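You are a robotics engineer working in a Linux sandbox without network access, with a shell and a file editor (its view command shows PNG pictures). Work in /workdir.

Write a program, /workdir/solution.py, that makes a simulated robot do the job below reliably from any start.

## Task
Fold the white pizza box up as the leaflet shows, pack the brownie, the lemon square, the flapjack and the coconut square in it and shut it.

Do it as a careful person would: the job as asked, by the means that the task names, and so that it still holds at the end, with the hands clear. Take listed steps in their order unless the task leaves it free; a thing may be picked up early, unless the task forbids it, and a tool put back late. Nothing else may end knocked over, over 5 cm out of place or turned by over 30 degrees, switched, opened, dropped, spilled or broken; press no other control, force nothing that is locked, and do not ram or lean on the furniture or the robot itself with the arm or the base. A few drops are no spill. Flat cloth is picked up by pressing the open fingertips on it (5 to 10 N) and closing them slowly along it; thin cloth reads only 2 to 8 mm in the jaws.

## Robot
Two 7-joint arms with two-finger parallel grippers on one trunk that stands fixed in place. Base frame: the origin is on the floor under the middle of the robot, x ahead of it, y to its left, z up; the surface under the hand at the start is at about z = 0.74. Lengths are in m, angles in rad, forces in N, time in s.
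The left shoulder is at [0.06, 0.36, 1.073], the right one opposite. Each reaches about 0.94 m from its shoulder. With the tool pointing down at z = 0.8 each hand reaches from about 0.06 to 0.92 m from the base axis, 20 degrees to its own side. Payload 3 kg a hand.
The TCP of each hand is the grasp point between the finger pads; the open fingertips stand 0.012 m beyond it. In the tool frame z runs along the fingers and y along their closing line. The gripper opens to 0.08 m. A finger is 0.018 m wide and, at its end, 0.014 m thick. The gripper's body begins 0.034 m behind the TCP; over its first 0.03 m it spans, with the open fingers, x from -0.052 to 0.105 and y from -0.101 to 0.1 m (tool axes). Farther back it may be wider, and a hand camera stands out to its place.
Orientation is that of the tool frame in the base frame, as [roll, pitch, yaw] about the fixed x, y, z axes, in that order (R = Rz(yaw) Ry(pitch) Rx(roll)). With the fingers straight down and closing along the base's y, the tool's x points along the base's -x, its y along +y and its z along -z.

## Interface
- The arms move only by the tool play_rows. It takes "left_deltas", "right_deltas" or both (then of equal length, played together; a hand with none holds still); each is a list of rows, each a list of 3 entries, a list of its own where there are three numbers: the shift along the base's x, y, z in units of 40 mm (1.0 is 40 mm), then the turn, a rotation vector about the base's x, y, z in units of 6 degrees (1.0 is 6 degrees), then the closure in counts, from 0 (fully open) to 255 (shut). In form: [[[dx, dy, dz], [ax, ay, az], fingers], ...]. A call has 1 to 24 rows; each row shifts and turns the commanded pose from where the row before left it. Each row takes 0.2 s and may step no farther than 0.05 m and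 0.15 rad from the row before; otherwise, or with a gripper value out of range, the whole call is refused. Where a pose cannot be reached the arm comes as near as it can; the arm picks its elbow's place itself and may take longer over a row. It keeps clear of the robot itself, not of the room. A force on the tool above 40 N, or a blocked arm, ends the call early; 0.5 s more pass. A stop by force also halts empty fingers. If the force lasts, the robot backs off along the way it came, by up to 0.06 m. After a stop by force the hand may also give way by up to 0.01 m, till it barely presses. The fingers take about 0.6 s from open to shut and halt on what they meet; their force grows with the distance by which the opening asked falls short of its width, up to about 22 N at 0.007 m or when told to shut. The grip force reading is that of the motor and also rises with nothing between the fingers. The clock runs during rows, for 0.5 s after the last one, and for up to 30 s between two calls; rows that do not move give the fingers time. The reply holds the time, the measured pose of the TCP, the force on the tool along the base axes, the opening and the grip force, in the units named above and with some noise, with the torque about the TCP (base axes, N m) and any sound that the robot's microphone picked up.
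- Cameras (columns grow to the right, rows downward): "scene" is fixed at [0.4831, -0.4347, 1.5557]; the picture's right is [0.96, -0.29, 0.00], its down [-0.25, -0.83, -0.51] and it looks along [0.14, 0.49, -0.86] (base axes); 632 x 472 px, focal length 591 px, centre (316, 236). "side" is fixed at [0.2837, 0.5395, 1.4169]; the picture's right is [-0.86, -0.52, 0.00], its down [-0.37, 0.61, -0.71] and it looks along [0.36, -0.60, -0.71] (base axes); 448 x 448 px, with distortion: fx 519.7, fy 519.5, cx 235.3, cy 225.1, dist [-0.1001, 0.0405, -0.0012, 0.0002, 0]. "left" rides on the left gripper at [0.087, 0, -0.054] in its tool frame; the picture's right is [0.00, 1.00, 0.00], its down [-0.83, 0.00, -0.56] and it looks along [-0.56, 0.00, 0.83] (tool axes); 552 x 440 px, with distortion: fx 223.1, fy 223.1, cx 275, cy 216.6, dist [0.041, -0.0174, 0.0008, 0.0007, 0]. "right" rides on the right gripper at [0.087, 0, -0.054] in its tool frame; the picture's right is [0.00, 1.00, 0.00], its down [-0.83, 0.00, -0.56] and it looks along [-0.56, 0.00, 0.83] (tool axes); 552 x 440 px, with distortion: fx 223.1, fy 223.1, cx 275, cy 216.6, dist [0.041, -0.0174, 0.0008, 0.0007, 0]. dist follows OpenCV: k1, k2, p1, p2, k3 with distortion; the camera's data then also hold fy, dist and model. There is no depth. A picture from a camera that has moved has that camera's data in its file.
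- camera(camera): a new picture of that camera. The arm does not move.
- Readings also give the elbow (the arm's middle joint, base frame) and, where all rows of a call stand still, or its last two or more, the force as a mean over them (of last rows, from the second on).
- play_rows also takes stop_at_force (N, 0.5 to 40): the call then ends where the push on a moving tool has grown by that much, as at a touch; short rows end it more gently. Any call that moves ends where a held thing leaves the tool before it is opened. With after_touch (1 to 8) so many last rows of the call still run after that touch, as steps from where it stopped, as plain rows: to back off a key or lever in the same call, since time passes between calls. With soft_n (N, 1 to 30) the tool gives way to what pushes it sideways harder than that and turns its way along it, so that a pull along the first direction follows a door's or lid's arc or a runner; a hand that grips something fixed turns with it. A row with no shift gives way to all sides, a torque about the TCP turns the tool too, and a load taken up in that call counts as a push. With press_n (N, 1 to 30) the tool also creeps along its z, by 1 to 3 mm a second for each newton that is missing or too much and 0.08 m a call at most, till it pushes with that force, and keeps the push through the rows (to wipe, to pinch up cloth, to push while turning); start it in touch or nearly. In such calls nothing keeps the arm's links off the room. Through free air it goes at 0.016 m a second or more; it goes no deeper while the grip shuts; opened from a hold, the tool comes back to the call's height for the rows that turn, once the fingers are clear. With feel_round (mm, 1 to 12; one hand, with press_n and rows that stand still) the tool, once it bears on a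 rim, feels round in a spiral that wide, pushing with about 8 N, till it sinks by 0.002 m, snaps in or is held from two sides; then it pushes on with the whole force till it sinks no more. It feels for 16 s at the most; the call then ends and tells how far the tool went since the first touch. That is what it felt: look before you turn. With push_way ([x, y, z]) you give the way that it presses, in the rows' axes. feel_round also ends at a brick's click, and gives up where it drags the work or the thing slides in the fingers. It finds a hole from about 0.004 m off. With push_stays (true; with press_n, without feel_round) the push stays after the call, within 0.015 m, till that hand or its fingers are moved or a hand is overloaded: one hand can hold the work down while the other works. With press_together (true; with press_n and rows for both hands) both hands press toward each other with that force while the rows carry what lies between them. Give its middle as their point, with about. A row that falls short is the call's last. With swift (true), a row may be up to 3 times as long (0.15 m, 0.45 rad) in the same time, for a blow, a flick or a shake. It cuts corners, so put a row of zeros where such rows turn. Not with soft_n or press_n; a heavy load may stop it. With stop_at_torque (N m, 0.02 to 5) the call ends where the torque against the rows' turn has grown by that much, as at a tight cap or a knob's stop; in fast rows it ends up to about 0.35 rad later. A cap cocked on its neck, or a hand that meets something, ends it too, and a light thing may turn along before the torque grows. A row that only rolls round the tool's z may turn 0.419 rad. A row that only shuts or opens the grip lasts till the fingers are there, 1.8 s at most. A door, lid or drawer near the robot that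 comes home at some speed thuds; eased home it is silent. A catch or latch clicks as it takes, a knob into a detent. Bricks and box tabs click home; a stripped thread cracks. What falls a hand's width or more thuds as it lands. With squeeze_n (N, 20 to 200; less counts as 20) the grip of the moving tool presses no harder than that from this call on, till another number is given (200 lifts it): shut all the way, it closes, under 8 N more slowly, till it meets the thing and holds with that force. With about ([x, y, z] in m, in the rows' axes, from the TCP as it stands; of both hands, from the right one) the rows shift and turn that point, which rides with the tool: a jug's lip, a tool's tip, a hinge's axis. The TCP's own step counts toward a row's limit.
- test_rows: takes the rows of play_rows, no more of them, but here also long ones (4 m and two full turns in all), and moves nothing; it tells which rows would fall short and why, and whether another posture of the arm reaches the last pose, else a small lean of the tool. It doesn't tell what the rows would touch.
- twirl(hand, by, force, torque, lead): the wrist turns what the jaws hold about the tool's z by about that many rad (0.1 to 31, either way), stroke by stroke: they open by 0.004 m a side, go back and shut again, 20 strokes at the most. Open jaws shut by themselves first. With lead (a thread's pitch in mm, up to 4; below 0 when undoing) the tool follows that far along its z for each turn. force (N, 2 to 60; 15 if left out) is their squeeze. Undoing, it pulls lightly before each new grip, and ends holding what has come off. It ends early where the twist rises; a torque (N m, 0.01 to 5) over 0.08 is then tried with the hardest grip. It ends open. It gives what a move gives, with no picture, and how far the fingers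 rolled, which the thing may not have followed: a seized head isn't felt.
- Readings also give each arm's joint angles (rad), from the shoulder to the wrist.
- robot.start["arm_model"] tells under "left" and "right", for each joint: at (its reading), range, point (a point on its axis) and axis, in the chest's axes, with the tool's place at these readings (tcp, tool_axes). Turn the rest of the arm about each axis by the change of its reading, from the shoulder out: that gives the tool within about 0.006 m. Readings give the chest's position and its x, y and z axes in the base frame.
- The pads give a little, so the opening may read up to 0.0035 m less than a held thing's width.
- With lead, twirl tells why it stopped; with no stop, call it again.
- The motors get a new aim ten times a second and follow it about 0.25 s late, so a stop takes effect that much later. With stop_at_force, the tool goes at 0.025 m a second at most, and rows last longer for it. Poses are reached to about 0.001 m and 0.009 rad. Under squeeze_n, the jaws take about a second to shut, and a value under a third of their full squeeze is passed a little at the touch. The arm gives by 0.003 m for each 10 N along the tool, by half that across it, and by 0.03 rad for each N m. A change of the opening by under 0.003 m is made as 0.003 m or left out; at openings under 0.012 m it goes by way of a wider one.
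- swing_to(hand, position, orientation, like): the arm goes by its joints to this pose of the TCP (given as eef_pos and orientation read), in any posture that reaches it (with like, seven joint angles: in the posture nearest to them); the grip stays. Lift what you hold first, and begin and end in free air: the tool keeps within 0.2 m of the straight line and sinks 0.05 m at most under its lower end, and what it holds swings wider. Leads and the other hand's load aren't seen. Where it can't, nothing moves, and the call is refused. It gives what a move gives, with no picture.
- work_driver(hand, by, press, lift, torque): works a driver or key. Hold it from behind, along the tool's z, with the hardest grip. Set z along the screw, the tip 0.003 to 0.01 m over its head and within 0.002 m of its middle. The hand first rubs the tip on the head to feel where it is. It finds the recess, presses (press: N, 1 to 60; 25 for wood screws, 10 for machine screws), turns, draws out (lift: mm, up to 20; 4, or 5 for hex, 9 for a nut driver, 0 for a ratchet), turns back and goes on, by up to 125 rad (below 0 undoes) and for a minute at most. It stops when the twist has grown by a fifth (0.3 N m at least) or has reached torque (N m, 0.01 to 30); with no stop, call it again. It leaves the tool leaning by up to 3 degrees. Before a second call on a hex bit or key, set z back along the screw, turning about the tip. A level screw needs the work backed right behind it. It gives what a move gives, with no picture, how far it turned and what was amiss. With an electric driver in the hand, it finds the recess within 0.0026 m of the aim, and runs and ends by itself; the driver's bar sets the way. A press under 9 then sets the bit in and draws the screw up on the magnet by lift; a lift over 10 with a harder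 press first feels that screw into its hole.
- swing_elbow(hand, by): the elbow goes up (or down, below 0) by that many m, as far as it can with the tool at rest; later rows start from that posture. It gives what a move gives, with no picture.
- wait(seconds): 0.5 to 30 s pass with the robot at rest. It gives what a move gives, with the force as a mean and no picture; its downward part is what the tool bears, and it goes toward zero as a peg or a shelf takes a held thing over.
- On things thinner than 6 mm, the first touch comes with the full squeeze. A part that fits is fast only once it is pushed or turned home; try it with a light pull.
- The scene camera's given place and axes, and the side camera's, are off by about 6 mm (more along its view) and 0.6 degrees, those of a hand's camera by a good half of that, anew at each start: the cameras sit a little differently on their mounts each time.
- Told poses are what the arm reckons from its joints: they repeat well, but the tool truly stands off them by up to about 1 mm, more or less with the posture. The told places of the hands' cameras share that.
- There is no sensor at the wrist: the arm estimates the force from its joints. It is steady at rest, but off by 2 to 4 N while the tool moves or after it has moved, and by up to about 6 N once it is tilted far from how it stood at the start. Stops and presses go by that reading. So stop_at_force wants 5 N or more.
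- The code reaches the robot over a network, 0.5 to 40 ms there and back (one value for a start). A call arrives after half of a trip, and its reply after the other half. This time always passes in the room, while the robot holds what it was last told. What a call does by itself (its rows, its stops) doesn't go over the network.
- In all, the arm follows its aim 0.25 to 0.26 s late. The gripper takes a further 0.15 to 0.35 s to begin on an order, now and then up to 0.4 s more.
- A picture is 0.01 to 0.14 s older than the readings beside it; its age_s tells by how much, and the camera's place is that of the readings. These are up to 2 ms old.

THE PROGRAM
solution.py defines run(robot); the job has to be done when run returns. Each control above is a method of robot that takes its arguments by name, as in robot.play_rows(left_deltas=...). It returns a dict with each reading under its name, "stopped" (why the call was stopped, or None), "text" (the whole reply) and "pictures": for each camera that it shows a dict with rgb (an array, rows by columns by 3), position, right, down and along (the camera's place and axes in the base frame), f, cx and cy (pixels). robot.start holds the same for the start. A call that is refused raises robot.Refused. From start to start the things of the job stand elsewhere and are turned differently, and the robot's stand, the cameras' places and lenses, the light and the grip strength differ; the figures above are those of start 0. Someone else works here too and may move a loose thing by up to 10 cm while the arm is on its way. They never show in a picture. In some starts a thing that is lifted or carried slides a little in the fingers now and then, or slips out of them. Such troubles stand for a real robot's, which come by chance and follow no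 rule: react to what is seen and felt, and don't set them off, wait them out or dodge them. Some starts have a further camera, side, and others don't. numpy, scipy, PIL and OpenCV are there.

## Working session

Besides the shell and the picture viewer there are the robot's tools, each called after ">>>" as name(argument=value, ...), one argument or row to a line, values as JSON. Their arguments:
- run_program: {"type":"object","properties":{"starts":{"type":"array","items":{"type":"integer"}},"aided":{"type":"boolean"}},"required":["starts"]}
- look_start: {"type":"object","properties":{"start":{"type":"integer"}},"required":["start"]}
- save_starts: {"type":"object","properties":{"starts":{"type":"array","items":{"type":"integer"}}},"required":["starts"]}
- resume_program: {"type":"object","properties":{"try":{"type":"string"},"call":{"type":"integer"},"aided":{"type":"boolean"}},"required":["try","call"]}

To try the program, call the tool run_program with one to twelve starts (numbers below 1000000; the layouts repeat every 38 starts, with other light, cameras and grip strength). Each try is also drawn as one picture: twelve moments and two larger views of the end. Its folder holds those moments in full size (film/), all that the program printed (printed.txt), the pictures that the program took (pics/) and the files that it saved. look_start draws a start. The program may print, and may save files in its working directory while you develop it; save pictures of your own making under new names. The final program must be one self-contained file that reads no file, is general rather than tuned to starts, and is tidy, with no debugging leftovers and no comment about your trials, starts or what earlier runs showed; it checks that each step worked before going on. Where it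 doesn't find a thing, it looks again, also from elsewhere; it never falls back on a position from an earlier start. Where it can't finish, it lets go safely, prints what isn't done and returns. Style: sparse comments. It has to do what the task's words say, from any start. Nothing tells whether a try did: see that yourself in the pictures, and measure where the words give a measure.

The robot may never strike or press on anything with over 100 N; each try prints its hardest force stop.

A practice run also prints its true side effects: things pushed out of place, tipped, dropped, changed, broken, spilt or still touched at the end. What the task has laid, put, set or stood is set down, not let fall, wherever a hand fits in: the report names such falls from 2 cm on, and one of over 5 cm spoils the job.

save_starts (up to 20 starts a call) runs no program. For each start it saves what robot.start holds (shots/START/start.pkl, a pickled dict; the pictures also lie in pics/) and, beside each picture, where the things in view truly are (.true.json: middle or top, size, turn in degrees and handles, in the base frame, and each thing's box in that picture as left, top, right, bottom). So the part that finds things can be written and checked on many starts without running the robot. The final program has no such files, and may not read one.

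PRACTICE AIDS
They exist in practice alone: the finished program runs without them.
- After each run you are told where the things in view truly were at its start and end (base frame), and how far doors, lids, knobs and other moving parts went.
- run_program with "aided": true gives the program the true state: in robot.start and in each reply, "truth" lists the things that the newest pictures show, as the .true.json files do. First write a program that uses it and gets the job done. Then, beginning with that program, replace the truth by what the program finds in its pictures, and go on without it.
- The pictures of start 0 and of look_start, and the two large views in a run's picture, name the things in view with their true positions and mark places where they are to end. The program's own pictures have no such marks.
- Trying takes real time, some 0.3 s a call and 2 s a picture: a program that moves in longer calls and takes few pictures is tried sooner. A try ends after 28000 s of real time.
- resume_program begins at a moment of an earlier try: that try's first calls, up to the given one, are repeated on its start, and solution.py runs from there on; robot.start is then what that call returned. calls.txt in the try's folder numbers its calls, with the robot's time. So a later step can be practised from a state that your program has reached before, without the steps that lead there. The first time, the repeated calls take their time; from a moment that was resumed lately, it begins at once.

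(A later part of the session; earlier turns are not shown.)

```bash
cd /workdir && wc -l src/*.py && cat src/core.py
```

```text
   63 src/aid.py
  215 src/core.py
   71 src/debug.py
  166 src/fold.py
  112 src/job.py
   63 src/lid.py
   78 src/pack.py
   98 src/plan.py
  109 src/room.py
  309 src/see.py
   80 src/shut.py
 1364 total
import re

import cv2
import numpy as np
from scipy import ndimage, optimize
from scipy.spatial.transform import Rotation

# The work frame has its origin on the table under the middle of the box's floor,
# X away from the robot, Y toward the box's front wall and Z up.
EX, EY, EZ = np.eye(3)
CARD = 0.003
TIP = 0.012
FINGER = 0.014
GIVE, DRIFT = 0.00055, 0.00016
SHOULDERS = {'left': np.array([0.06, 0.36, 1.073]), 'right': np.array([0.06, -0.36, 1.073])}
FRONT, BACK = 'front hand', 'back hand'
SHUT, OPEN = 255, 0


class Trouble(Exception):
    """A step that could not be done."""


def vec(*values):
    return np.array(values, float)


def cos(degrees):
    return np.cos(np.radians(degrees))


def sin(degrees):
    return np.sin(np.radians(degrees))


def turn(axis, degrees):
    return Rotation.from_rotvec(np.asarray(axis) * np.radians(degrees)).as_matrix()


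def counts(opening):
    return int(np.clip(round(255 * (1 - opening / 0.08)), 0, 255))


def posture(camera, toward=EX, lean=0.0):
    """Fingers down, hand camera on the side `camera`, wrist leaning `toward`."""
    upright = np.column_stack([camera, np.cross(-EZ, camera), -EZ])
    return turn(np.cross(EZ, toward), lean) @ upright


def arm_of(hand, mirrored):
    return 'left' if (hand == FRONT) != mirrored else 'right'


class Hands:
    """Moves the midpoint between the fingertips, in the work frame."""

    batch = 24

    def __init__(self, robot):
        self.robot = robot
        self.reply = robot.start
        self.aims = {arm: self.measured(arm) for arm in ('left', 'right')}
        self.grips = {arm: counts(self.reply[arm + '_opening']) for arm in self.aims}
        self.set_frame(np.zeros(3), 0.0, False)

    def set_frame(self, origin, yaw, mirrored):
        self.origin, self.yaw, self.mirrored = np.array(origin, float), yaw, mirrored
        self.flip = np.diag([1.0, -1.0 if mirrored else 1.0, 1.0])
        self.axes = turn(EZ, yaw) @ self.flip
        self.arm = {hand: arm_of(hand, mirrored) for hand in (FRONT, BACK)}

    def measured(self, arm):
        return (np.array(self.reply[arm + '_eef_pos']),
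                Rotation.from_euler('xyz', self.reply[arm + '_orientation']).as_matrix())

    def to_work(self, tcp, axes):
        return self.axes.T @ (tcp + TIP * axes[:, 2] - self.origin), self.axes.T @ axes @ self.flip

    def to_base(self, tip, axes):
        axes = self.axes @ axes @ self.flip
        return self.origin + self.axes @ tip - TIP * axes[:, 2], axes

    def aim(self, hand):
        return self.to_work(*self.aims[self.arm[hand]])

    def at(self, hand):
        return self.to_work(*self.measured(self.arm[hand]))

    def force(self, hand):
        return self.axes.T @ np.array(self.reply[self.arm[hand] + '_force'])

    def read(self, hand, what):
        return self.reply[self.arm[hand] + '_' + what]

    def track(self, hand, points, step):
        """Base-frame (tcp, axes, grip) for each row through points of (tip[, axes[, grip]])."""
        tip, axes = self.aim(hand)
        grip, rows = self.grips[self.arm[hand]], []
        for point in points:
            new_tip, new_axes, new_grip = (*point, None, None)[:3]
            new_axes = axes if new_axes is None else new_axes
            grip = grip if new_grip is None else new_grip
            spin = Rotation.from_matrix(new_axes @ axes.T).as_rotvec()
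            angle = np.linalg.norm(spin)
            count = max(1, int(np.ceil(max(np.linalg.norm(new_tip - tip) / step, angle / 0.145) - 1e-6)))
            for part in np.arange(1, count + 1) / count:
                between = Rotation.from_rotvec(spin * part).as_matrix() @ axes
                rows.append((*self.to_base(tip + (new_tip - tip) * part, between), grip))
            tip, axes = new_tip, new_axes
        return rows

    def deltas(self, arm, rows):
        tcp, axes = self.aims[arm]
        out = []
        for new_tcp, new_axes, grip in rows:
            spin = Rotation.from_matrix(new_axes @ axes.T).as_rotvec(degrees=True)
            out.append([((new_tcp - tcp) / 0.04).tolist(), (spin / 6).tolist(), int(grip)])
            tcp, axes = new_tcp, new_axes
        return out

    def play(self, paths, step=0.045, free=False, carrying=False, **options):
        """Plays a path for each hand; tells whether a touch ended it."""
        tracks = {self.arm[hand]: self.track(hand, points, step) for hand, points in paths.items()}
        length = max(map(len, tracks.values()))
        for rows in tracks.values():
            rows += rows[-1:] * (length - len(rows))
        first = 0
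        while first < length:
            parts = {arm: rows[first:first + self.batch] for arm, rows in tracks.items()}
            self.reply = self.robot.play_rows(
                **{arm + '_deltas': self.deltas(arm, rows) for arm, rows in parts.items()}, **options)
            stopped = self.reply['stopped']
            for arm, rows in parts.items():
                self.update_aim(arm, rows, stopped, free)
            self.log(paths)
            short = re.search(r'.*out of reach.*', self.reply['text'])
            if short:
                self.aims.update({arm: self.measured(arm) for arm in parts})
                raise Trouble(short.group())
            if not stopped:
                first += self.batch
            elif 'as was asked' in stopped:
                return True
            elif 'left the tool' in stopped and not carrying:
                first += int(re.search(r'row (\d+)', stopped).group(1))
            else:
                raise Trouble(stopped)
        return False

    def update_aim(self, arm, rows, stopped, free):
        tcp, axes = self.measured(arm)
        row = re.search(r'row (\d+)', stopped or '')
        goal, goal_axes, self.grips[arm] = rows[min(int(row.group(1)), len(rows)) - 1 if row else -1]
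        if stopped and 'as was asked' in stopped:
            way = goal - self.aims[arm][0]
            self.aims[arm] = goal + way * ((tcp - goal) @ way) / max(way @ way, 1e-12), goal_axes
        elif stopped or np.linalg.norm(tcp - goal) > 0.02:
            self.aims[arm] = tcp, axes
        elif free:
            # In free air the reading corrects what stops have left of error in the aim.
            share = 1.0 if np.linalg.norm(tcp - goal) > 0.0012 else 0.5
            slip = Rotation.from_matrix(axes @ goal_axes.T).as_rotvec()
            self.aims[arm] = goal + share * (tcp - goal), Rotation.from_rotvec(slip / 2).as_matrix() @ goal_axes
        else:
            self.aims[arm] = goal, goal_axes

    def log(self, paths):
        pass

    def follow(self, hand, points, **options):
        return self.play({hand: points}, **options)

    def shift(self, hand, by, grip=None, **options):
        return self.follow(hand, [(self.aim(hand)[0] + by, None, grip)], **options)

    def touch(self, hand, by, force=5.0, step=0.002):
        return self.shift(hand, by, step=max(step, np.linalg.norm(by) / 23), stop_at_force=force)

    def press(self, hand, force):
        """Presses down, and goes on pressing till the hand is moved."""
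        arm, height = self.arm[hand], self.at(hand)[0][2]
        outward = (self.aims[arm][0] - SHOULDERS[arm]) * vec(1, 1, 0)
        # A pressing arm slides away from its shoulder; the aim takes that back.
        back = -DRIFT * max(force - self.force(hand)[2], 0) * self.axes.T @ outward / np.linalg.norm(outward)
        self.follow(hand, [(self.aim(hand)[0] + part * back,) for part in (0.4, 0.8, 1.0)],
                    press_n=force, push_way=[0, 0, -1], push_stays=True)
        self.aims[arm][0][2] = self.measured(arm)[0][2] - GIVE * force
        if self.force(hand)[2] < force / 2 or self.at(hand)[0][2] < height - 0.009:
            raise Trouble(f'the {hand} finds nothing firm to press on')

    def route(self, hand, tip, axes, grip=None, height=0.085):
        """Up, across at `height`, and down to the pose."""
        here = self.aim(hand)[0]
        points = [(vec(*here[:2], height),)] if here[2] < height - 0.003 else []
        points.append((vec(*tip[:2], max(height, tip[2])), axes, grip))
        return points + ([(tip,)] if tip[2] < height else [])

    def travel(self, goals, height=0.085):
        """Takes each hand through free air to its goal of (tip, axes[, grip])."""
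        self.play({hand: self.route(hand, *goal, height=height) for hand, goal in goals.items()}, free=True)
        for limit in (0.0012, 0.004):
            off = {hand: [goal] for hand, goal in goals.items()
                   if np.linalg.norm(self.at(hand)[0] - goal[0]) > limit}
            if off and limit > 0.002:
                raise Trouble(f'the {next(iter(off))} does not reach its place')
            if off:
                self.play(off, free=True)

    def reaches(self, hand, poses):
        arm = self.arm[hand]
        rows = [(*self.to_base(*pose), self.grips[arm]) for pose in poses]
        return 'fall short' not in self.robot.test_rows(**{arm + '_deltas': self.deltas(arm, rows)})['text']

    def wait(self, seconds):
        self.reply = self.robot.wait(seconds=seconds)
```

```bash
cd /workdir && cat src/job.py src/fold.py
```

```text
EARS = {'near back ear': (-1, -1), 'far back ear': (1, -1), 'near front ear': (-1, 1), 'far front ear': (1, 1)}
LATCHED = {'near side': 90, 'far side': 90, 'front': 90, 'top': 80, 'inner': 100, 'near front ear': 90, 'far front ear': 90}
LOOKOUTS = {FRONT: (vec(-0.02, 0.09, 0.17), posture(-EX), OPEN), BACK: (vec(-0.02, -0.19, 0.17), posture(-EX), OPEN)}
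ENDWAYS = {FRONT: (vec(0, 0.10, 0.17), posture(EY), OPEN), BACK: (vec(0, -0.21, 0.17), posture(-EY), OPEN)}


class Job:
    def __init__(self, robot):
        self.robot, self.hands, self.box, self.room = robot, Hands(robot), Box(), Room()
        self.unpacked = list(CAKE_COLOURS)

    def view(self, hand):
        arm = self.hands.arm[hand]
        view = View(self.robot.camera(camera=arm)['pictures'][arm], arm, self.box.mounts[arm], self.hands.read(hand, 'opening'))
        if arm in self.box.whites:
            view.set_white(self.box.whites[arm])
        return view

    def views_from(self, poses):
        self.hands.travel(poses, height=0.17)
        return [self.view(hand) for hand in poses]

    def aloft(self, hand):
        """A pose high over the table and out of the other hand's way."""
        tcp = SHOULDERS[self.hands.arm[hand]] * vec(0, 0.8, 0) + vec(0.60, 0, TABLE + 0.36)
        return (*self.hands.to_work(tcp, posture(-EX, EX, 4)), OPEN)

    def survey(self):
        return self.views_from({hand: self.aloft(hand) for hand in (FRONT, BACK)})

    def adopt(self):
        self.hands.set_frame(self.box.to_base(np.zeros(3)), self.box.place[2], self.box.mirrored)

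    def find_blank(self):
        """Finds the flat box, and with it the cameras' true places on the hands."""
        self.adopt()
        views = self.survey()
        self.box.search(views, range(-90, 90, 3), (False, True))
        self.box.learn_white(views)
        self.box.refine(views, 8)
        self.adopt()
        views += self.views_from(ENDWAYS) + self.views_from(LOOKOUTS)
        self.box.learn_white(views)
        share = [self.box.refine(views, reach, True) for reach in (14, 6, 3)][-1]
        self.adopt()
        note(self.hands, 'blank', share)
        return share > 0.6

    def look(self, *loose):
        """Measures where the box lies, and the angles of the `loose` panels."""
        views = self.views_from(LOOKOUTS)
        self.box.refine(views, 12)
        for name in loose:
            self.box.scan(views, [{name: angle} for angle in range(0, 130, 3)])
        share = [self.box.refine(views, reach) for reach in (6, 3)][-1]
        self.adopt()
        return share

    def make_room(self, stage, following, handle):
        """Slides the box to where the stage can be done, unless it lies there."""
        views = self.survey()
        self.room.find_cakes(views, self.unpacked)
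        self.room.chart(views, self.box)
        goal, margin = best_place(self.room, self.box, stage, following)
        present = stage.margins(self.room, self.box, self.box.place[None, :2], self.box.place[2])[0]
        note(self.hands, 'room', self.box.place * vec(1e3, 1e3, 1), goal * vec(1e3, 1e3, 1), vec(present, margin) * 1000, list(self.room.cakes))
        if present < min(margin - 0.004, 0.012) or abs(self.box.place[2] - goal[2]) > 5:
            slide(self.hands, self.box, way_to(self.room, self.box, goal, handle), handle)
            self.adopt()
            self.look()

    def fold_ear(self, name, compact=False):
        fold_ear(self.hands, *EARS[name], compact)
        self.box.angles[name] = 92
        self.look(name)

    def make_tray(self):
        raise_sides(self.hands)
        roll_front(self.hands, False)
        latched = latch(self.hands)
        self.box.angles.update(LATCHED)
        self.look()
        if not latched:
            raise Trouble('no click')

    def bend_rim(self, name):
        bend_rim(self.hands, name)
        self.box.angles[name] = 17
        self.look(name)

    def fold_rim(self, name):
        fold_rim(self.hands, name, 108 if name == 'flap' else 165)
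        self.box.angles[name] = 60 if name == 'flap' else 93
        self.look(name)

    def fold(self):
        self.find_blank()
        self.fold_ear('near back ear', True)
        self.make_room(TRAY, NEAR_RIM, EAR_HANDLE)
        for name in list(EARS)[1:]:
            self.fold_ear(name)
        self.make_tray()
        self.make_room(NEAR_RIM, FAR_RIM, WALL_HANDLE)
        self.bend_rim('near wing')
        self.bend_rim('flap')
        self.make_room(FAR_RIM, PACKING, WALL_HANDLE)
        self.bend_rim('far wing')
        for name in ('flap', 'near wing', 'far wing'):
            self.fold_rim(name)
        self.make_room(PACKING, None, WALL_HANDLE)


class Panel:
    """A panel by a point of its crease, its direction when flat and its length."""

    def __init__(self, x, y, out, length):
        self.crease, self.out, self.length = vec(x, y, CARD / 2), out, length

    def way(self, angle):
        return cos(angle) * self.out + sin(angle) * EZ

    def point(self, angle, radius, off=0.0):
        """The point at `radius` from the crease and `off` outside the panel's middle plane."""
        return self.crease + radius * self.way(angle) + off * self.way(angle - 90)

    def pad_at(self, corner, lean, aside=0.0):
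        """The pose that has the end of the outer finger's pad at `corner`."""
        tilt = turn(-EY, aside)
        return corner - LIFT_OPENING / 2 * tilt @ self.way(-lean), tilt @ posture(-EX, self.out, lean), counts(LIFT_OPENING)


def outer_side(hand):
    return EY if hand == FRONT else -EY


def above_card(hand, x, y):
    return vec(x, y, CARD + 0.008), posture(outer_side(hand)), OPEN


def hold_down(hands, hand, force=20):
    hands.shift(hand, -0.008 * EZ)
    hands.press(hand, force)


def take_card(hands, poses):
    hands.play({hand: [(tip, axes, SHUT)] for hand, (tip, axes, *_) in poses.items()})
    note(hands, 'card', [hands.read(hand, 'opening') for hand in poses])


LIFT_OPENING, LIFT_LEAN = 0.05, 4.0


def before_edge(panel):
    return panel.pad_at(panel.point(0, panel.length + 0.005, -0.006), LIFT_LEAN)


def lift_edge(hands, hand, panel, top, aside=0.0):
    """Folds a panel up to the angle `top` with a finger pad pressed on its free edge."""
    def pose(angle, radius, sink):
        corner = panel.point(angle, radius, np.interp(angle, [60, 150], [0, 0.0015])) - sink * EZ
        return panel.pad_at(corner, np.interp(angle, [15, 60, 120], [LIFT_LEAN, 15, 22]), np.interp(angle, [30, 90], [0, aside]))

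    push, sink = 0.004, 0.0022
    hands.follow(hand, [pose(0, panel.length + 0.005, -0.002), *[pose(0, panel.length + 0.005, sink)] * 2,
                        pose(0, panel.length + 0.001, sink), pose(0, panel.length - push, sink)])
    # The finger's give tells how hard its pad bears on the edge.
    push += np.clip(2.2 * (0.002 - hands.read(hand, 'opening') + LIFT_OPENING), -0.002, 0.004)
    path = [pose(0, panel.length - push, sink)] * 2
    for angle in (4, 9, *np.linspace(15, top, max(int(top / 9), 2))):
        radius = panel.length - np.interp(angle, [30, 80, 110, 150], [push, 0.003, 0.003, 0])
        path.append(pose(angle, radius, np.interp(angle, [0, 40, 80], [sink, sink, 0])))
    hands.follow(hand, path)


def ear_panel(side, end):
    return Panel(side * (0.104 if end > 0 else 0.114), end * 0.083, end * EY, 0.0595 if end > 0 else 0.055)


def ear_poses(side, end, compact=False):
    """Where the hand that lifts an ear and the one that holds the blank begin."""
    hand, holder = (FRONT, BACK) if end > 0 else (BACK, FRONT)
    spot = (-side * 0.05, 0.06) if compact else (side * 0.045, -0.205 if end > 0 else 0.128)
    return {hand: before_edge(ear_panel(side, end)), holder: above_card(holder, *spot)}


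def fold_ear(hands, side, end, compact=False):
    hand, holder = poses = ear_poses(side, end, compact)
    hands.travel(poses)
    hold_down(hands, holder, 28 if compact else 22)
    lift_edge(hands, hand, ear_panel(side, end), 163, 12 if side < 0 else 0)
    hands.wait(1.5)
    note(hands, 'pressed')
    hands.shift(hand, 0.07 * EZ, step=0.02)


def side_pose(hand, side, angle, gap=0.0):
    """The pose that has a fingertip on the cut-off corner of an ear whose side stands at `angle`."""
    wall = Panel(side * 0.0817, 0.083 * outer_side(hand)[1], side * EX, 0.0463)
    shoulder, reach, grip, ahead = (0.040, -FINGER, SHUT, 0.006) if hand == FRONT else (0.035, 0.04, OPEN, 0.001)
    corner = wall.point(angle, wall.length - 0.003, -shoulder - 0.006) + gap * wall.way(angle + 27)
    if angle > 63:
        corner[2] = wall.point(angle, wall.length, -shoulder)[2]
    if not gap:
        corner -= np.interp(angle, [0, 40, 63, 90], [0.001, 0.003, 0.005, 0.006]) * EZ
        corner -= np.interp(angle, [50, 90], [0, ahead]) * wall.out
    return corner - reach * wall.out, posture(outer_side(hand)), grip


def push_side(hands, hand, side, force, first=0):
    """Stands a side up, and keeps pressing on its ear."""
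    hands.travel({hand: side_pose(hand, side, first, 0.007)}, height=0.09)
    hands.follow(hand, [side_pose(hand, side, angle) for angle in (*range(first, 72, 8), 72, 77, 81, 85, 88, 90)])
    if hands.force(hand)[2] < 3:
        raise Trouble('a side did not come up')
    hands.press(hand, force)


def raise_sides(hands):
    hands.travel({BACK: above_card(BACK, 0.0, -0.15), FRONT: (vec(0.14, 0.083, 0.09), posture(EY), SHUT)})
    hold_down(hands, BACK, 28)
    push_side(hands, FRONT, 1, 14)
    hands.wait(1.5)
    push_side(hands, FRONT, -1, 16)
    push_side(hands, BACK, 1, 28, 40)
    note(hands, 'sides')


def roll_pose(wall, fold, lean, opening, gap=0.0):
    """The pose that has the back of the inner finger on the outside of the inner wall."""
    front = Panel(0.0, 0.0867, EY, 0.048)
    hinge = front.point(wall, 0.048) + 0.0066 * front.way(wall + fold / 2)
    slope = wall + fold
    edge = hinge + 0.0452 * front.way(slope) + CARD / 2 * front.way(slope - 90)
    corner = edge - 0.011 * front.way(max(slope, 90 - lean)) + gap * EY
    return corner + (FINGER + opening / 2) * front.way(-lean), posture(-EX, EY, lean), counts(opening)


INNER_WALL = Panel(0.0, 0.1395, EY, 0.047)
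ROLL_START = roll_pose(0, 22, 5, 0, 0.008)


def roll_front(hands, started):
    """Raises the front wall and rolls the inner wall over the ears, while the back hand holds the sides up."""
    if not started:
        hands.travel({FRONT: before_edge(INNER_WALL)}, height=0.09)
        lift_edge(hands, FRONT, INNER_WALL, 70)
        hands.shift(FRONT, 0.04 * EY + 0.015 * EZ)
        note(hands, 'inner lifted')
    hands.travel({FRONT: ROLL_START}, height=0.1 if started else 0.06)
    hands.follow(FRONT, [roll_pose(*step, 0) for step in ((0, 24, 5), (3, 32, 8), (10, 42, 12), (20, 52, 16), (30, 58, 20))]
                 + [roll_pose(30, 58, 20, opening) for opening in (0.012, 0.012, 0.024, 0.024, 0.035, 0.035)])
    note(hands, 'half rolled')
    path = [roll_pose(wall, fold, 22, 0.035) for wall, fold in ((40, 62), (50, 65), (60, 68), (70, 70), (80, 73), (90, 76))]
    path += [(vec(0, y, z), posture(-EX, EY, lean)) for y, z, lean in
             ((0.074, 0.049, 22), (0.074, 0.042, 18), (0.073, 0.035, 14), (0.072, 0.027, 12), (0.072, 0.019, 12))]
    hands.follow(FRONT, path)
    note(hands, 'rolled')
    for opening, lean in ((0.026, 9), (0.017, 5), (0.008, 2)):
        hands.follow(FRONT, [(vec(0, 0.0882 - max(opening, 0.0096) / 2, 0.019), posture(-EX, EY, lean), counts(opening))] * 3)
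    note(hands, 'closed')


def latch(hands):
    """Pushes the wall's top down with the palm till the tabs click into their slots."""
    hands.follow(BACK, [(vec(*hands.at(BACK)[0][:2], 0.06),)], step=0.01, free=True)
    hands.follow(FRONT, [(vec(0, 0.0832, 0.019), posture(-EX, EY, 0), counts(0.0098))] * 5)
    clicks = 0
    for height in (0.007, 0.0, -0.005, -0.008, -0.011):
        hands.follow(FRONT, [(vec(0, 0.0832, height),)] * 2, step=0.004)
        clicks += hands.reply.get('heard', '').count('click')
        if clicks >= 2 or hands.force(FRONT)[2] > 32:
            break
    hands.follow(FRONT, [(vec(0, 0.0834, 0.009), None, counts(0.06))] * 4)
    hands.shift(FRONT, 0.07 * EZ, free=True)
    note(hands, 'clicks', clicks)
    return clicks >= 2
```

```bash
cd /workdir && cat src/lid.py src/shut.py src/pack.py src/plan.py
```

```text
RIMS = {'near wing': Panel(-0.077, -0.24, -EX, 0.04), 'far wing': Panel(0.077, -0.24, EX, 0.04),
        'flap': Panel(0.0, -0.2976, -EY, 0.04)}
SWING = 38
LID_HOLDER = vec(0, -0.168, 0.014), posture(EY, EY, 15), counts(0.056)


def swung(name, angle):
    """The pose of the hand that holds a side wall, with the box swung up about the crease of a wing or the flap."""
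    panel, wing = RIMS[name], name != 'flap'
    grip = vec(0.0822 if name == 'near wing' else -0.0822, -0.035, 0.028)
    pivot = panel.crease + (0.006 * panel.out - CARD / 2 * EZ if wing else 0)
    axis = np.cross(EZ, panel.out)
    return pivot + turn(axis, angle) @ (grip - pivot), turn(axis, angle if wing else angle / 3) @ posture(EY)


def bend_poses(name):
    """Where the hand that holds a wing or the flap down and the one that takes a side wall begin."""
    panel, wing = RIMS[name], name != 'flap'
    foot = 0.0145 if wing else 0.0093
    stand = panel.crease + (0.023 - foot) * panel.out + (0.0095 + foot * sin(15)) * EZ
    return {BACK: (stand, posture(-EY, panel.out, 15), SHUT if wing else counts(0.05)), FRONT: (*swung(name, 0), counts(0.03))}


def bend_rim(hands, name):
    """Starts the fold of a wing or the flap: it is held flat while the box is swung up about its crease."""
    hands.travel(bend_poses(name), height=0.09)
    hold_down(hands, BACK, 26)
    take_card(hands, {FRONT: swung(name, 0)})
    try:
        hands.follow(FRONT, [swung(name, angle) for angle in np.linspace(0, SWING, 11)])
        hands.wait(1.0)
        note(hands, 'bent')
        hands.follow(FRONT, [swung(name, angle) for angle in np.linspace(SWING, 18, 4)])
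    finally:
        hands.shift(BACK, 0.04 * EZ, step=0.01)
        hands.follow(FRONT, [swung(name, angle) for angle in (13, 8, 4, 1, 0)] + [(*swung(name, 0), counts(0.04))])


def rim_pose(name, angle, gap=0.0):
    """The pose that has a finger behind the free edge of a wing or the flap at `angle`."""
    panel, wing = RIMS[name], name != 'flap'
    aside = turn(EX, wing * np.interp(angle, [30, 100], [8, 15]))
    lean = np.interp(angle, [20, 50, 100, 160], [8, 15, 15, 5])
    corner = panel.point(angle, panel.length, CARD / 2) - 0.008 * panel.way(max(angle, 90 - lean)) - 0.026 * wing * EY
    corner += (gap - np.interp(angle, [90, 130], [0.003, 0])) * panel.out - np.interp(angle, [100, 160], [0, 0.004]) * EZ
    corner[2] = max(corner[2], 0.002 + 0.018 * sin(lean))
    return (corner + (-0.037 if wing else 0.009) * aside @ panel.way(-lean), aside @ posture(-EY, panel.out, lean),
            counts(0.074 if wing else 0.05))


def fold_rim(hands, name, top):
    """Folds a started wing or flap over, while the other hand holds the lid flat."""
    hands.travel({BACK: rim_pose(name, 17, 0.014), FRONT: LID_HOLDER}, height=0.09)
    hold_down(hands, FRONT, 26)
    hands.follow(BACK, [rim_pose(name, 17, 0.005), rim_pose(name, 17), rim_pose(name, 21, -0.001)]
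                 + [rim_pose(name, angle) for angle in np.linspace(27, top, int(top / 10))])
    hands.wait(1.5)
    note(hands, 'pressed')
    hands.follow(BACK, [rim_pose(name, angle, 0.003) for angle in np.linspace(top, top * 0.45, 4)[1:]]
                 + [(rim_pose(name, top * 0.4, 0.003)[0] + 0.05 * EZ,)])
    hands.follow(FRONT, [LID_HOLDER], step=0.01)


def behind(y, z, lean):
    """The pose that has the front corners of the back hand's fingertips at (y, z)."""
    return vec(0, y, z) - 0.009 * vec(0, cos(lean), sin(lean)), posture(-EY, -EY, lean), counts(0.06)


def before(y, z, lean):
    """The pose that has the inner corners of the front hand's fingertips at (y, z)."""
    return vec(0, y, z) + 0.009 * vec(0, cos(lean), -sin(lean)), posture(EY, EY, lean), counts(0.06)


def astride(lean):
    """The back hand's pose with its fingers on the box's back corner and its body over the lid."""
    along, ahead = vec(0, sin(lean), cos(lean)), vec(0, cos(lean), -sin(lean))
    return vec(0, -0.0865, 0.0505) - 0.041 * along - 0.009 * ahead, posture(-EY, EY, lean)


def under_lid(angle, radius=0.194):
    return behind(-0.0867 - radius * cos(angle), radius * sin(angle), np.interp(angle, [8, 19, 50], [25, 40, 50]))


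DOWN_THE_LID = [(-0.084, 0.15, 50), (-0.086, 0.115, 42), (-0.101, 0.095, 25), (-0.101, 0.036, 25)]


def stand_lid(hands, first):
    """Gets behind the lid, which rests above the angle `first`, and pushes the back wall upright."""
    hands.travel({BACK: under_lid(first, 0.245)}, height=0.23)
    hands.follow(BACK, [under_lid(first + 1, 0.205)] + [under_lid(angle) for angle in np.linspace(first + 6, 90, (96 - first) // 7)])
    note(hands, 'upright')
    hands.follow(BACK, [behind(*place) for place in DOWN_THE_LID], step=0.015)
    note(hands, 'back wall')


def raise_lid(hands, top=65):
    """Breaks the back crease in, so that the lid stays half raised."""
    hinge, wing, wall = vec(0, -0.0867, CARD / 2), vec(-0.0755, -0.24, 0.026), vec(0.0822, 0.052, 0.032)
    hands.travel({BACK: (wing, posture(-EY), counts(0.03)), FRONT: (wall, posture(EY, EY, 15), counts(0.03))})
    take_card(hands, {BACK: (wing, None), FRONT: (wall, None)})
    hands.shift(FRONT, -0.004 * EZ)

    def pose(angle):
        return hinge + turn(-EX, angle) @ (wing - hinge), turn(-EX, angle / 3) @ posture(-EY)

    hands.follow(BACK, [pose(angle) for angle in np.linspace(0, top, 12)] + [pose(top)] * 4)
    note(hands, 'raised')
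    hands.follow(BACK, [pose(angle) for angle in np.linspace(top, 33, 4)] + [(*pose(33), counts(0.03))])
    hands.shift(BACK, vec(0, 0.01, 0.06))
    stand_lid(hands, 7)
    hands.wait(1.0)
    hands.follow(BACK, [behind(*place) for place in DOWN_THE_LID[::-1]] + [under_lid(angle) for angle in (85, 70, 55, 40)]
                 + [under_lid(33), under_lid(30, 0.25)], step=0.03)
    hands.follow(FRONT, [(wall, None, counts(0.04))])
    hands.shift(FRONT, 0.06 * EZ, free=True)
    note(hands, 'half raised')


def shut_lid(hands):
    hands.travel({FRONT: before(0.0836, 0.063, 40)}, height=0.1)
    hands.shift(FRONT, -0.010 * EZ)
    hands.shift(FRONT, -0.002 * EZ - 0.002 * EY)
    hands.press(FRONT, 20)
    stand_lid(hands, 30)
    hands.follow(BACK, [behind(-0.0865, 0.036, 20), behind(-0.0865, 0.036, 0), behind(-0.0865, 0.024, 0)], step=0.006)
    note(hands, 'half shut')
    hands.follow(FRONT, [before(0.09, 0.064, 40), before(0.13, 0.08, 30), before(0.15, 0.09, 8)], step=0.01, free=True)
    note(hands, 'free')
    hands.follow(BACK, [astride(0)], step=0.005)
    note(hands, 'lower')
    hands.follow(FRONT, [before(0.125, 0.068, 8)], free=True)
    hands.follow(FRONT, [before(0.10, 0.068, 8), before(0.087, 0.062, 8)], step=0.006)
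    note(hands, 'touched')
    hands.follow(FRONT, [before(0.0735, 0.057, 8)], step=0.005)
    note(hands, 'pushed')
    for lean, y in ((11, 0.0735), (17, 0.0735), (22, 0.077), (22, 0.095)):
        hands.play({BACK: [astride(lean)] * 3, FRONT: [before(y, 0.057, 8)] * 3})
        note(hands, 'tuck', lean)
    hands.follow(FRONT, [before(0.12, 0.09, 8)], step=0.02)
    hands.follow(BACK, [(astride(20)[0] + vec(0, -0.015, 0.015), astride(10)[1]), (vec(0, -0.17, 0.1), posture(-EY))], step=0.01)
    note(hands, 'back off')


# Each cake's place on the floor, and whether the jaws close across the box there.
PLACES = {'brownie': (0.020, -0.051, True), 'lemon square': (-0.040, -0.022, False),
          'flapjack': (0.040, 0.020, False), 'coconut square': (-0.020, 0.042, True)}
PINCH_HEIGHT, PAD_MIDDLE = 0.0155, 0.0065
CAMERA_CORNERS = np.array([[0.105, 0, -0.054], [0.117, 0, -0.073]])


def pinch(point, yaw, lean):
    """The pose that has the pads on `point`; at yaw 0 the camera is on the near side, and the hand leans to it."""
    axes = turn(EZ, yaw) @ posture(-EX, -EX, lean)
    return point + PAD_MIDDLE * axes[:, 2], axes


def parked(hands, hand):
    arm = hands.arm[hand]
    return hands.to_work(SHOULDERS[arm] + vec(0.42, 0, -0.06), posture(-EX))


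def nearer_hand(hands, point):
    return min(hands.arm, key=lambda hand: np.linalg.norm(hands.origin + hands.axes @ point - SHOULDERS[hands.arm[hand]]))


def plan_pinch(hands, hand, foot, yaw):
    """The grip point, yaw and lean that reach a cake with the least lean."""
    yaw = (yaw + 45) % 90 - 45
    outward, roll = turn(EZ, yaw) @ EX, -outer_side(hand)[1]
    ways = [(0, lean, back) for lean, back in ((0, 0), (5, 0), (10, 0), (14, 0.002), (18, 0.004), (22, 0.006), (25, 0.008))]
    ways += [(180, -lean, back) for lean, back in ((20, 0.004), (26, 0.006), (32, 0.008), (38, 0.010), (44, 0.012))]
    for flip, lean, back in ways:
        point = foot + PINCH_HEIGHT * EZ - back * outward
        tip, axes = pinch(point, yaw + roll * flip, lean)
        if any(x < 0.092 and z < 0.055 for x, _, z in tip + CAMERA_CORNERS @ axes.T):
            continue
        poses = [pinch(point - 0.12 * outward + 0.1 * EZ, yaw + roll * part * flip, lean * part) for part in (0, 0.5, 1)]
        if hands.reaches(hand, poses + [(tip + 0.004 * outward + rise * EZ, axes) for rise in (0.07, 0)]):
            return point, yaw + roll * flip, lean, back
    raise Trouble('a cake is out of reach')


def pack_cake(hands, name):
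    foot, yaw = find_cake(hands, name)
    hand = nearer_hand(hands, foot)
    other = BACK if hand == FRONT else FRONT
    if np.linalg.norm(hands.at(other)[0] - parked(hands, other)[0]) > 0.01:
        hands.follow(other, [parked(hands, other)], free=True)
    point, yaw, lean, back = plan_pinch(hands, hand, foot, yaw)
    note(hands, name, hand, yaw, lean, back)
    staging = point - 0.12 * EX + 0.1 * EZ
    hands.follow(hand, [(*pinch(staging, yaw * part, lean * part), counts(0.066)) for part in (0.5, 1)]
                 + [pinch(point + 0.07 * EZ, yaw, lean)], free=True)
    snap(hands, hand)
    hands.follow(hand, [pinch(point + rise * EZ, yaw, lean) for rise in (0.03, 0.015, 0.005, 0)], free=True)
    hands.follow(hand, [(*pinch(point, yaw, lean), counts(0.046))])
    hands.follow(hand, [pinch(point + rise * EZ, yaw, lean) for rise in (0.003, 0.015)])
    snap(hands, hand)
    x, y, across = PLACES[name]
    end_yaw = -90 * outer_side(hand)[1] if across else 0
    ahead = turn(EZ, end_yaw) @ EX * (-1 if lean < 0 else 1)
    reach, tilt = CAKE / 2 + back, abs(lean)

    def pivot(angle):
        """The grip point while the cake, which hangs at `angle`, turns down about its low edge."""
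        slack = reach - reach * cos(angle) + PINCH_HEIGHT * sin(angle)
        return vec(x, y, CARD + reach * sin(angle) + PINCH_HEIGHT * cos(angle)) + (0.6 * slack - back) * ahead

    rise = 0.056 * EZ
    start, above = vec(*point[:2], CARD + PINCH_HEIGHT) + rise, pivot(tilt) + rise
    path = [pinch(start + (above - start) * part, yaw + (end_yaw - yaw) * part, lean * (1 - part)) for part in np.linspace(0, 1, 9)]
    hands.follow(hand, path, step=0.03)
    snap(hands, hand)
    path = [pinch(pivot(tilt) + part * rise, end_yaw, 0) for part in (0.6, 0.25, 0.08)]
    hands.follow(hand, path + [pinch(pivot(angle), end_yaw, 0) for angle in np.linspace(tilt, 0, 2 + int(tilt / 8))])
    hands.follow(hand, [(*pinch(pivot(0), end_yaw, 0), counts(0.055))])
    hands.shift(hand, 0.08 * EZ, step=0.02, free=True)
    snap(hands, hand)
    note(hands, name, 'packed', find_cake(hands, name))


BODY = np.array([(x, y, -0.046) for x in (-0.03, 0.03) for y in (-0.1, -0.05, 0.05, 0.1)]
                + [(x, y, z) for x, z in ((-0.052, -0.058), (0.07, -0.054), (0.105, -0.054), (0.117, -0.073))
                   for y in (-0.04, 0, 0.04)])


def hand_points(tip, axes, grip=OPEN):
    half = 0.04 * (1 - grip / 255)
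    fingers = [(x, side * (half + out), z) for x in (-0.009, 0.009) for side in (-1, 1)
               for out, z in ((0, 0), (FINGER, 0), (0.026, -0.025))]
    return tip + np.vstack([fingers, BODY]) @ axes.T


def spare_reach(arm, tips, way):
    """How much farther the arm could stretch with its fingers pointing along `way`."""
    wrists = tips - 0.222 * way - SHOULDERS[arm]
    along = wrists @ way
    return 0.715 - np.hypot(along, np.linalg.norm(wrists - along[..., None] * way, axis=-1) - 0.088)


class Stage:
    """What a part of the job needs: room for the hands' outermost poses, and table under the spots that bear on it."""

    def __init__(self, poses, spots):
        self.poses, self.spots = poses, np.array([(x, y, 0) for x, y in spots])
        points = np.vstack([hand_points(*pose) for _, pose in poses])
        self.low, self.high = points[points[:, 2] < 0.038], points[points[:, 2] < 0.14]

    def margins(self, room, box, spots, yaw):
        """The least margin that is left with the box at each of these spots."""
        axes = frame((0, 0, yaw), box.mirrored)[0]

        def least(field, points):
            cells = np.round((spots[:, None] + (points @ axes.T)[:, :2] - GRID[0, 0]) / STEP).astype(int)
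            return field[tuple(np.moveaxis(np.clip(cells, 0, np.array(field.shape) - 1), 2, 0))].min(1)

        origins = np.column_stack([spots, np.full(len(spots), TABLE)])
        reaches = [spare_reach(arm_of(hand, box.mirrored), origins + axes @ tip, axes @ posture[:, 2]) - 0.007
                   for hand, (tip, posture, *_) in self.poses]
        return np.min([least(room.to_any, np.vstack([self.low, box.outline()])) - 0.004, least(room.to_tall, self.high) - 0.004,
                       least(room.to_edge, self.spots), *reaches], 0)


def best_place(room, box, stage, following):
    """Where the box should lie for a stage, and the margin there."""
    spots = GRID[85:170:1, 140:305:2].reshape(-1, 2)
    best = -np.inf, None, None
    for yaw in range(-8, 9, 4):
        margins = np.minimum(stage.margins(room, box, spots, yaw), 0.02)
        likely = margins > margins.max() - 0.008
        scores = margins[likely] - 0.00025 * abs(yaw) - 0.01 * np.linalg.norm(spots[likely] - box.place[:2], axis=1)
        scores -= 0.03 * np.maximum(np.abs(spots[likely, 1]) - 0.04, 0)
        if following:
            scores += 0.1 * np.clip(following.margins(room, box, spots[likely], yaw), -0.03, 0.014)
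        index = scores.argmax()
        best = max(best, (scores[index], margins[likely][index], vec(*spots[likely][index], yaw)), key=lambda entry: entry[0])
    return best[2], best[1]


def way_to(room, box, goal, handle):
    """The places by which the box is slid to its goal, bent round what stands in the way."""
    def way(bend, hurry):
        parts = np.linspace(0, 1, 4 + int(max(np.linalg.norm(goal[:2] - box.place[:2]) / 0.012, abs(goal[2] - box.place[2]) / 2.5)))
        return [box.place + (goal - box.place) * vec(part, part, part ** hurry) + 4 * part * (1 - part) * vec(*bend, 0)
                for part in parts[1:]]

    def score(option):
        margins = [handle.margins(room, box, place[None, :2], place[2])[0] for place in way(*option)]
        return np.mean(np.minimum(np.array(margins) - 0.008, 0) ** 3) * 1e5 - 0.01 * np.hypot(*option[0]) - 1e-4 * (option[1] != 1)

    return way(*max((((x, y), hurry) for x in (0, -0.015, -0.03, -0.05) for y in (0, -0.02, 0.02) for hurry in (1, 0.5, 2)), key=score))


def slide(hands, box, way, handle):
    """Takes the box by an ear or a wall and slides it through these places."""
    hand, (tip, axes, grip) = handle.poses[0]
    hands.travel({hand: (tip, axes, grip)}, height=0.1)
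    take_card(hands, {hand: (tip, axes)})
    turns = [hands.axes.T @ frame(place, box.mirrored)[0] for place in way]
    path = [(box.to_work(box.to_base(tip, place)), spin @ axes) for place, spin in zip(way, turns)]
    hands.follow(hand, path + [(*path[-1], grip)])
    box.place = way[-1]


FLOOR_SPOTS = [(x, y) for x in (-0.085, 0.085) for y in (-0.09, 0.09)]
EAR_HANDLE = Stage([(BACK, (vec(-0.104, -0.083, 0.03), posture(-EX), counts(0.04)))], [(0.0, -0.07)])
WALL_HANDLE = Stage([(FRONT, (vec(-0.0822, -0.02, 0.03), posture(EY), counts(0.03)))], [(0.0, -0.07)])
TRAY = Stage([item for side in (-1, 1) for end in (-1, 1) for item in ear_poses(side, end).items()]
             + [(FRONT, side_pose(FRONT, side, 0, 0.007)) for side in (-1, 1)] + [(BACK, side_pose(BACK, 1, 40, 0.007))]
             + [(FRONT, before_edge(INNER_WALL)), (FRONT, ROLL_START)],
             FLOOR_SPOTS + [(-0.095, -0.205), (-0.095, 0.128), (0, 0.2)])
NEAR_RIM = Stage([item for name in ('near wing', 'flap') for item in (*bend_poses(name).items(), (FRONT, swung(name, SWING)))],
                 [(-0.105, -0.25), (-0.08, -0.09), (-0.08, 0.09), (-0.04, -0.325)])
FAR_RIM = Stage([*bend_poses('far wing').items(), (FRONT, swung('far wing', SWING)), (FRONT, LID_HOLDER),
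                 *[(BACK, rim_pose(name, 17, 0.014)) for name in RIMS]], [(-0.05, -0.18), (-0.05, 0.09), (-0.05, -0.3)])
PACKING = Stage([(BACK, under_lid(7, 0.245)), (BACK, astride(22)), (FRONT, before(0.0836, 0.053, 40)), (FRONT, before(0.15, 0.09, 8)),
                 (FRONT, (vec(0.11, 0.052, 0.028), posture(EY, EY, 15), counts(0.04)))], FLOOR_SPOTS + [(-0.06, -0.3)])
```

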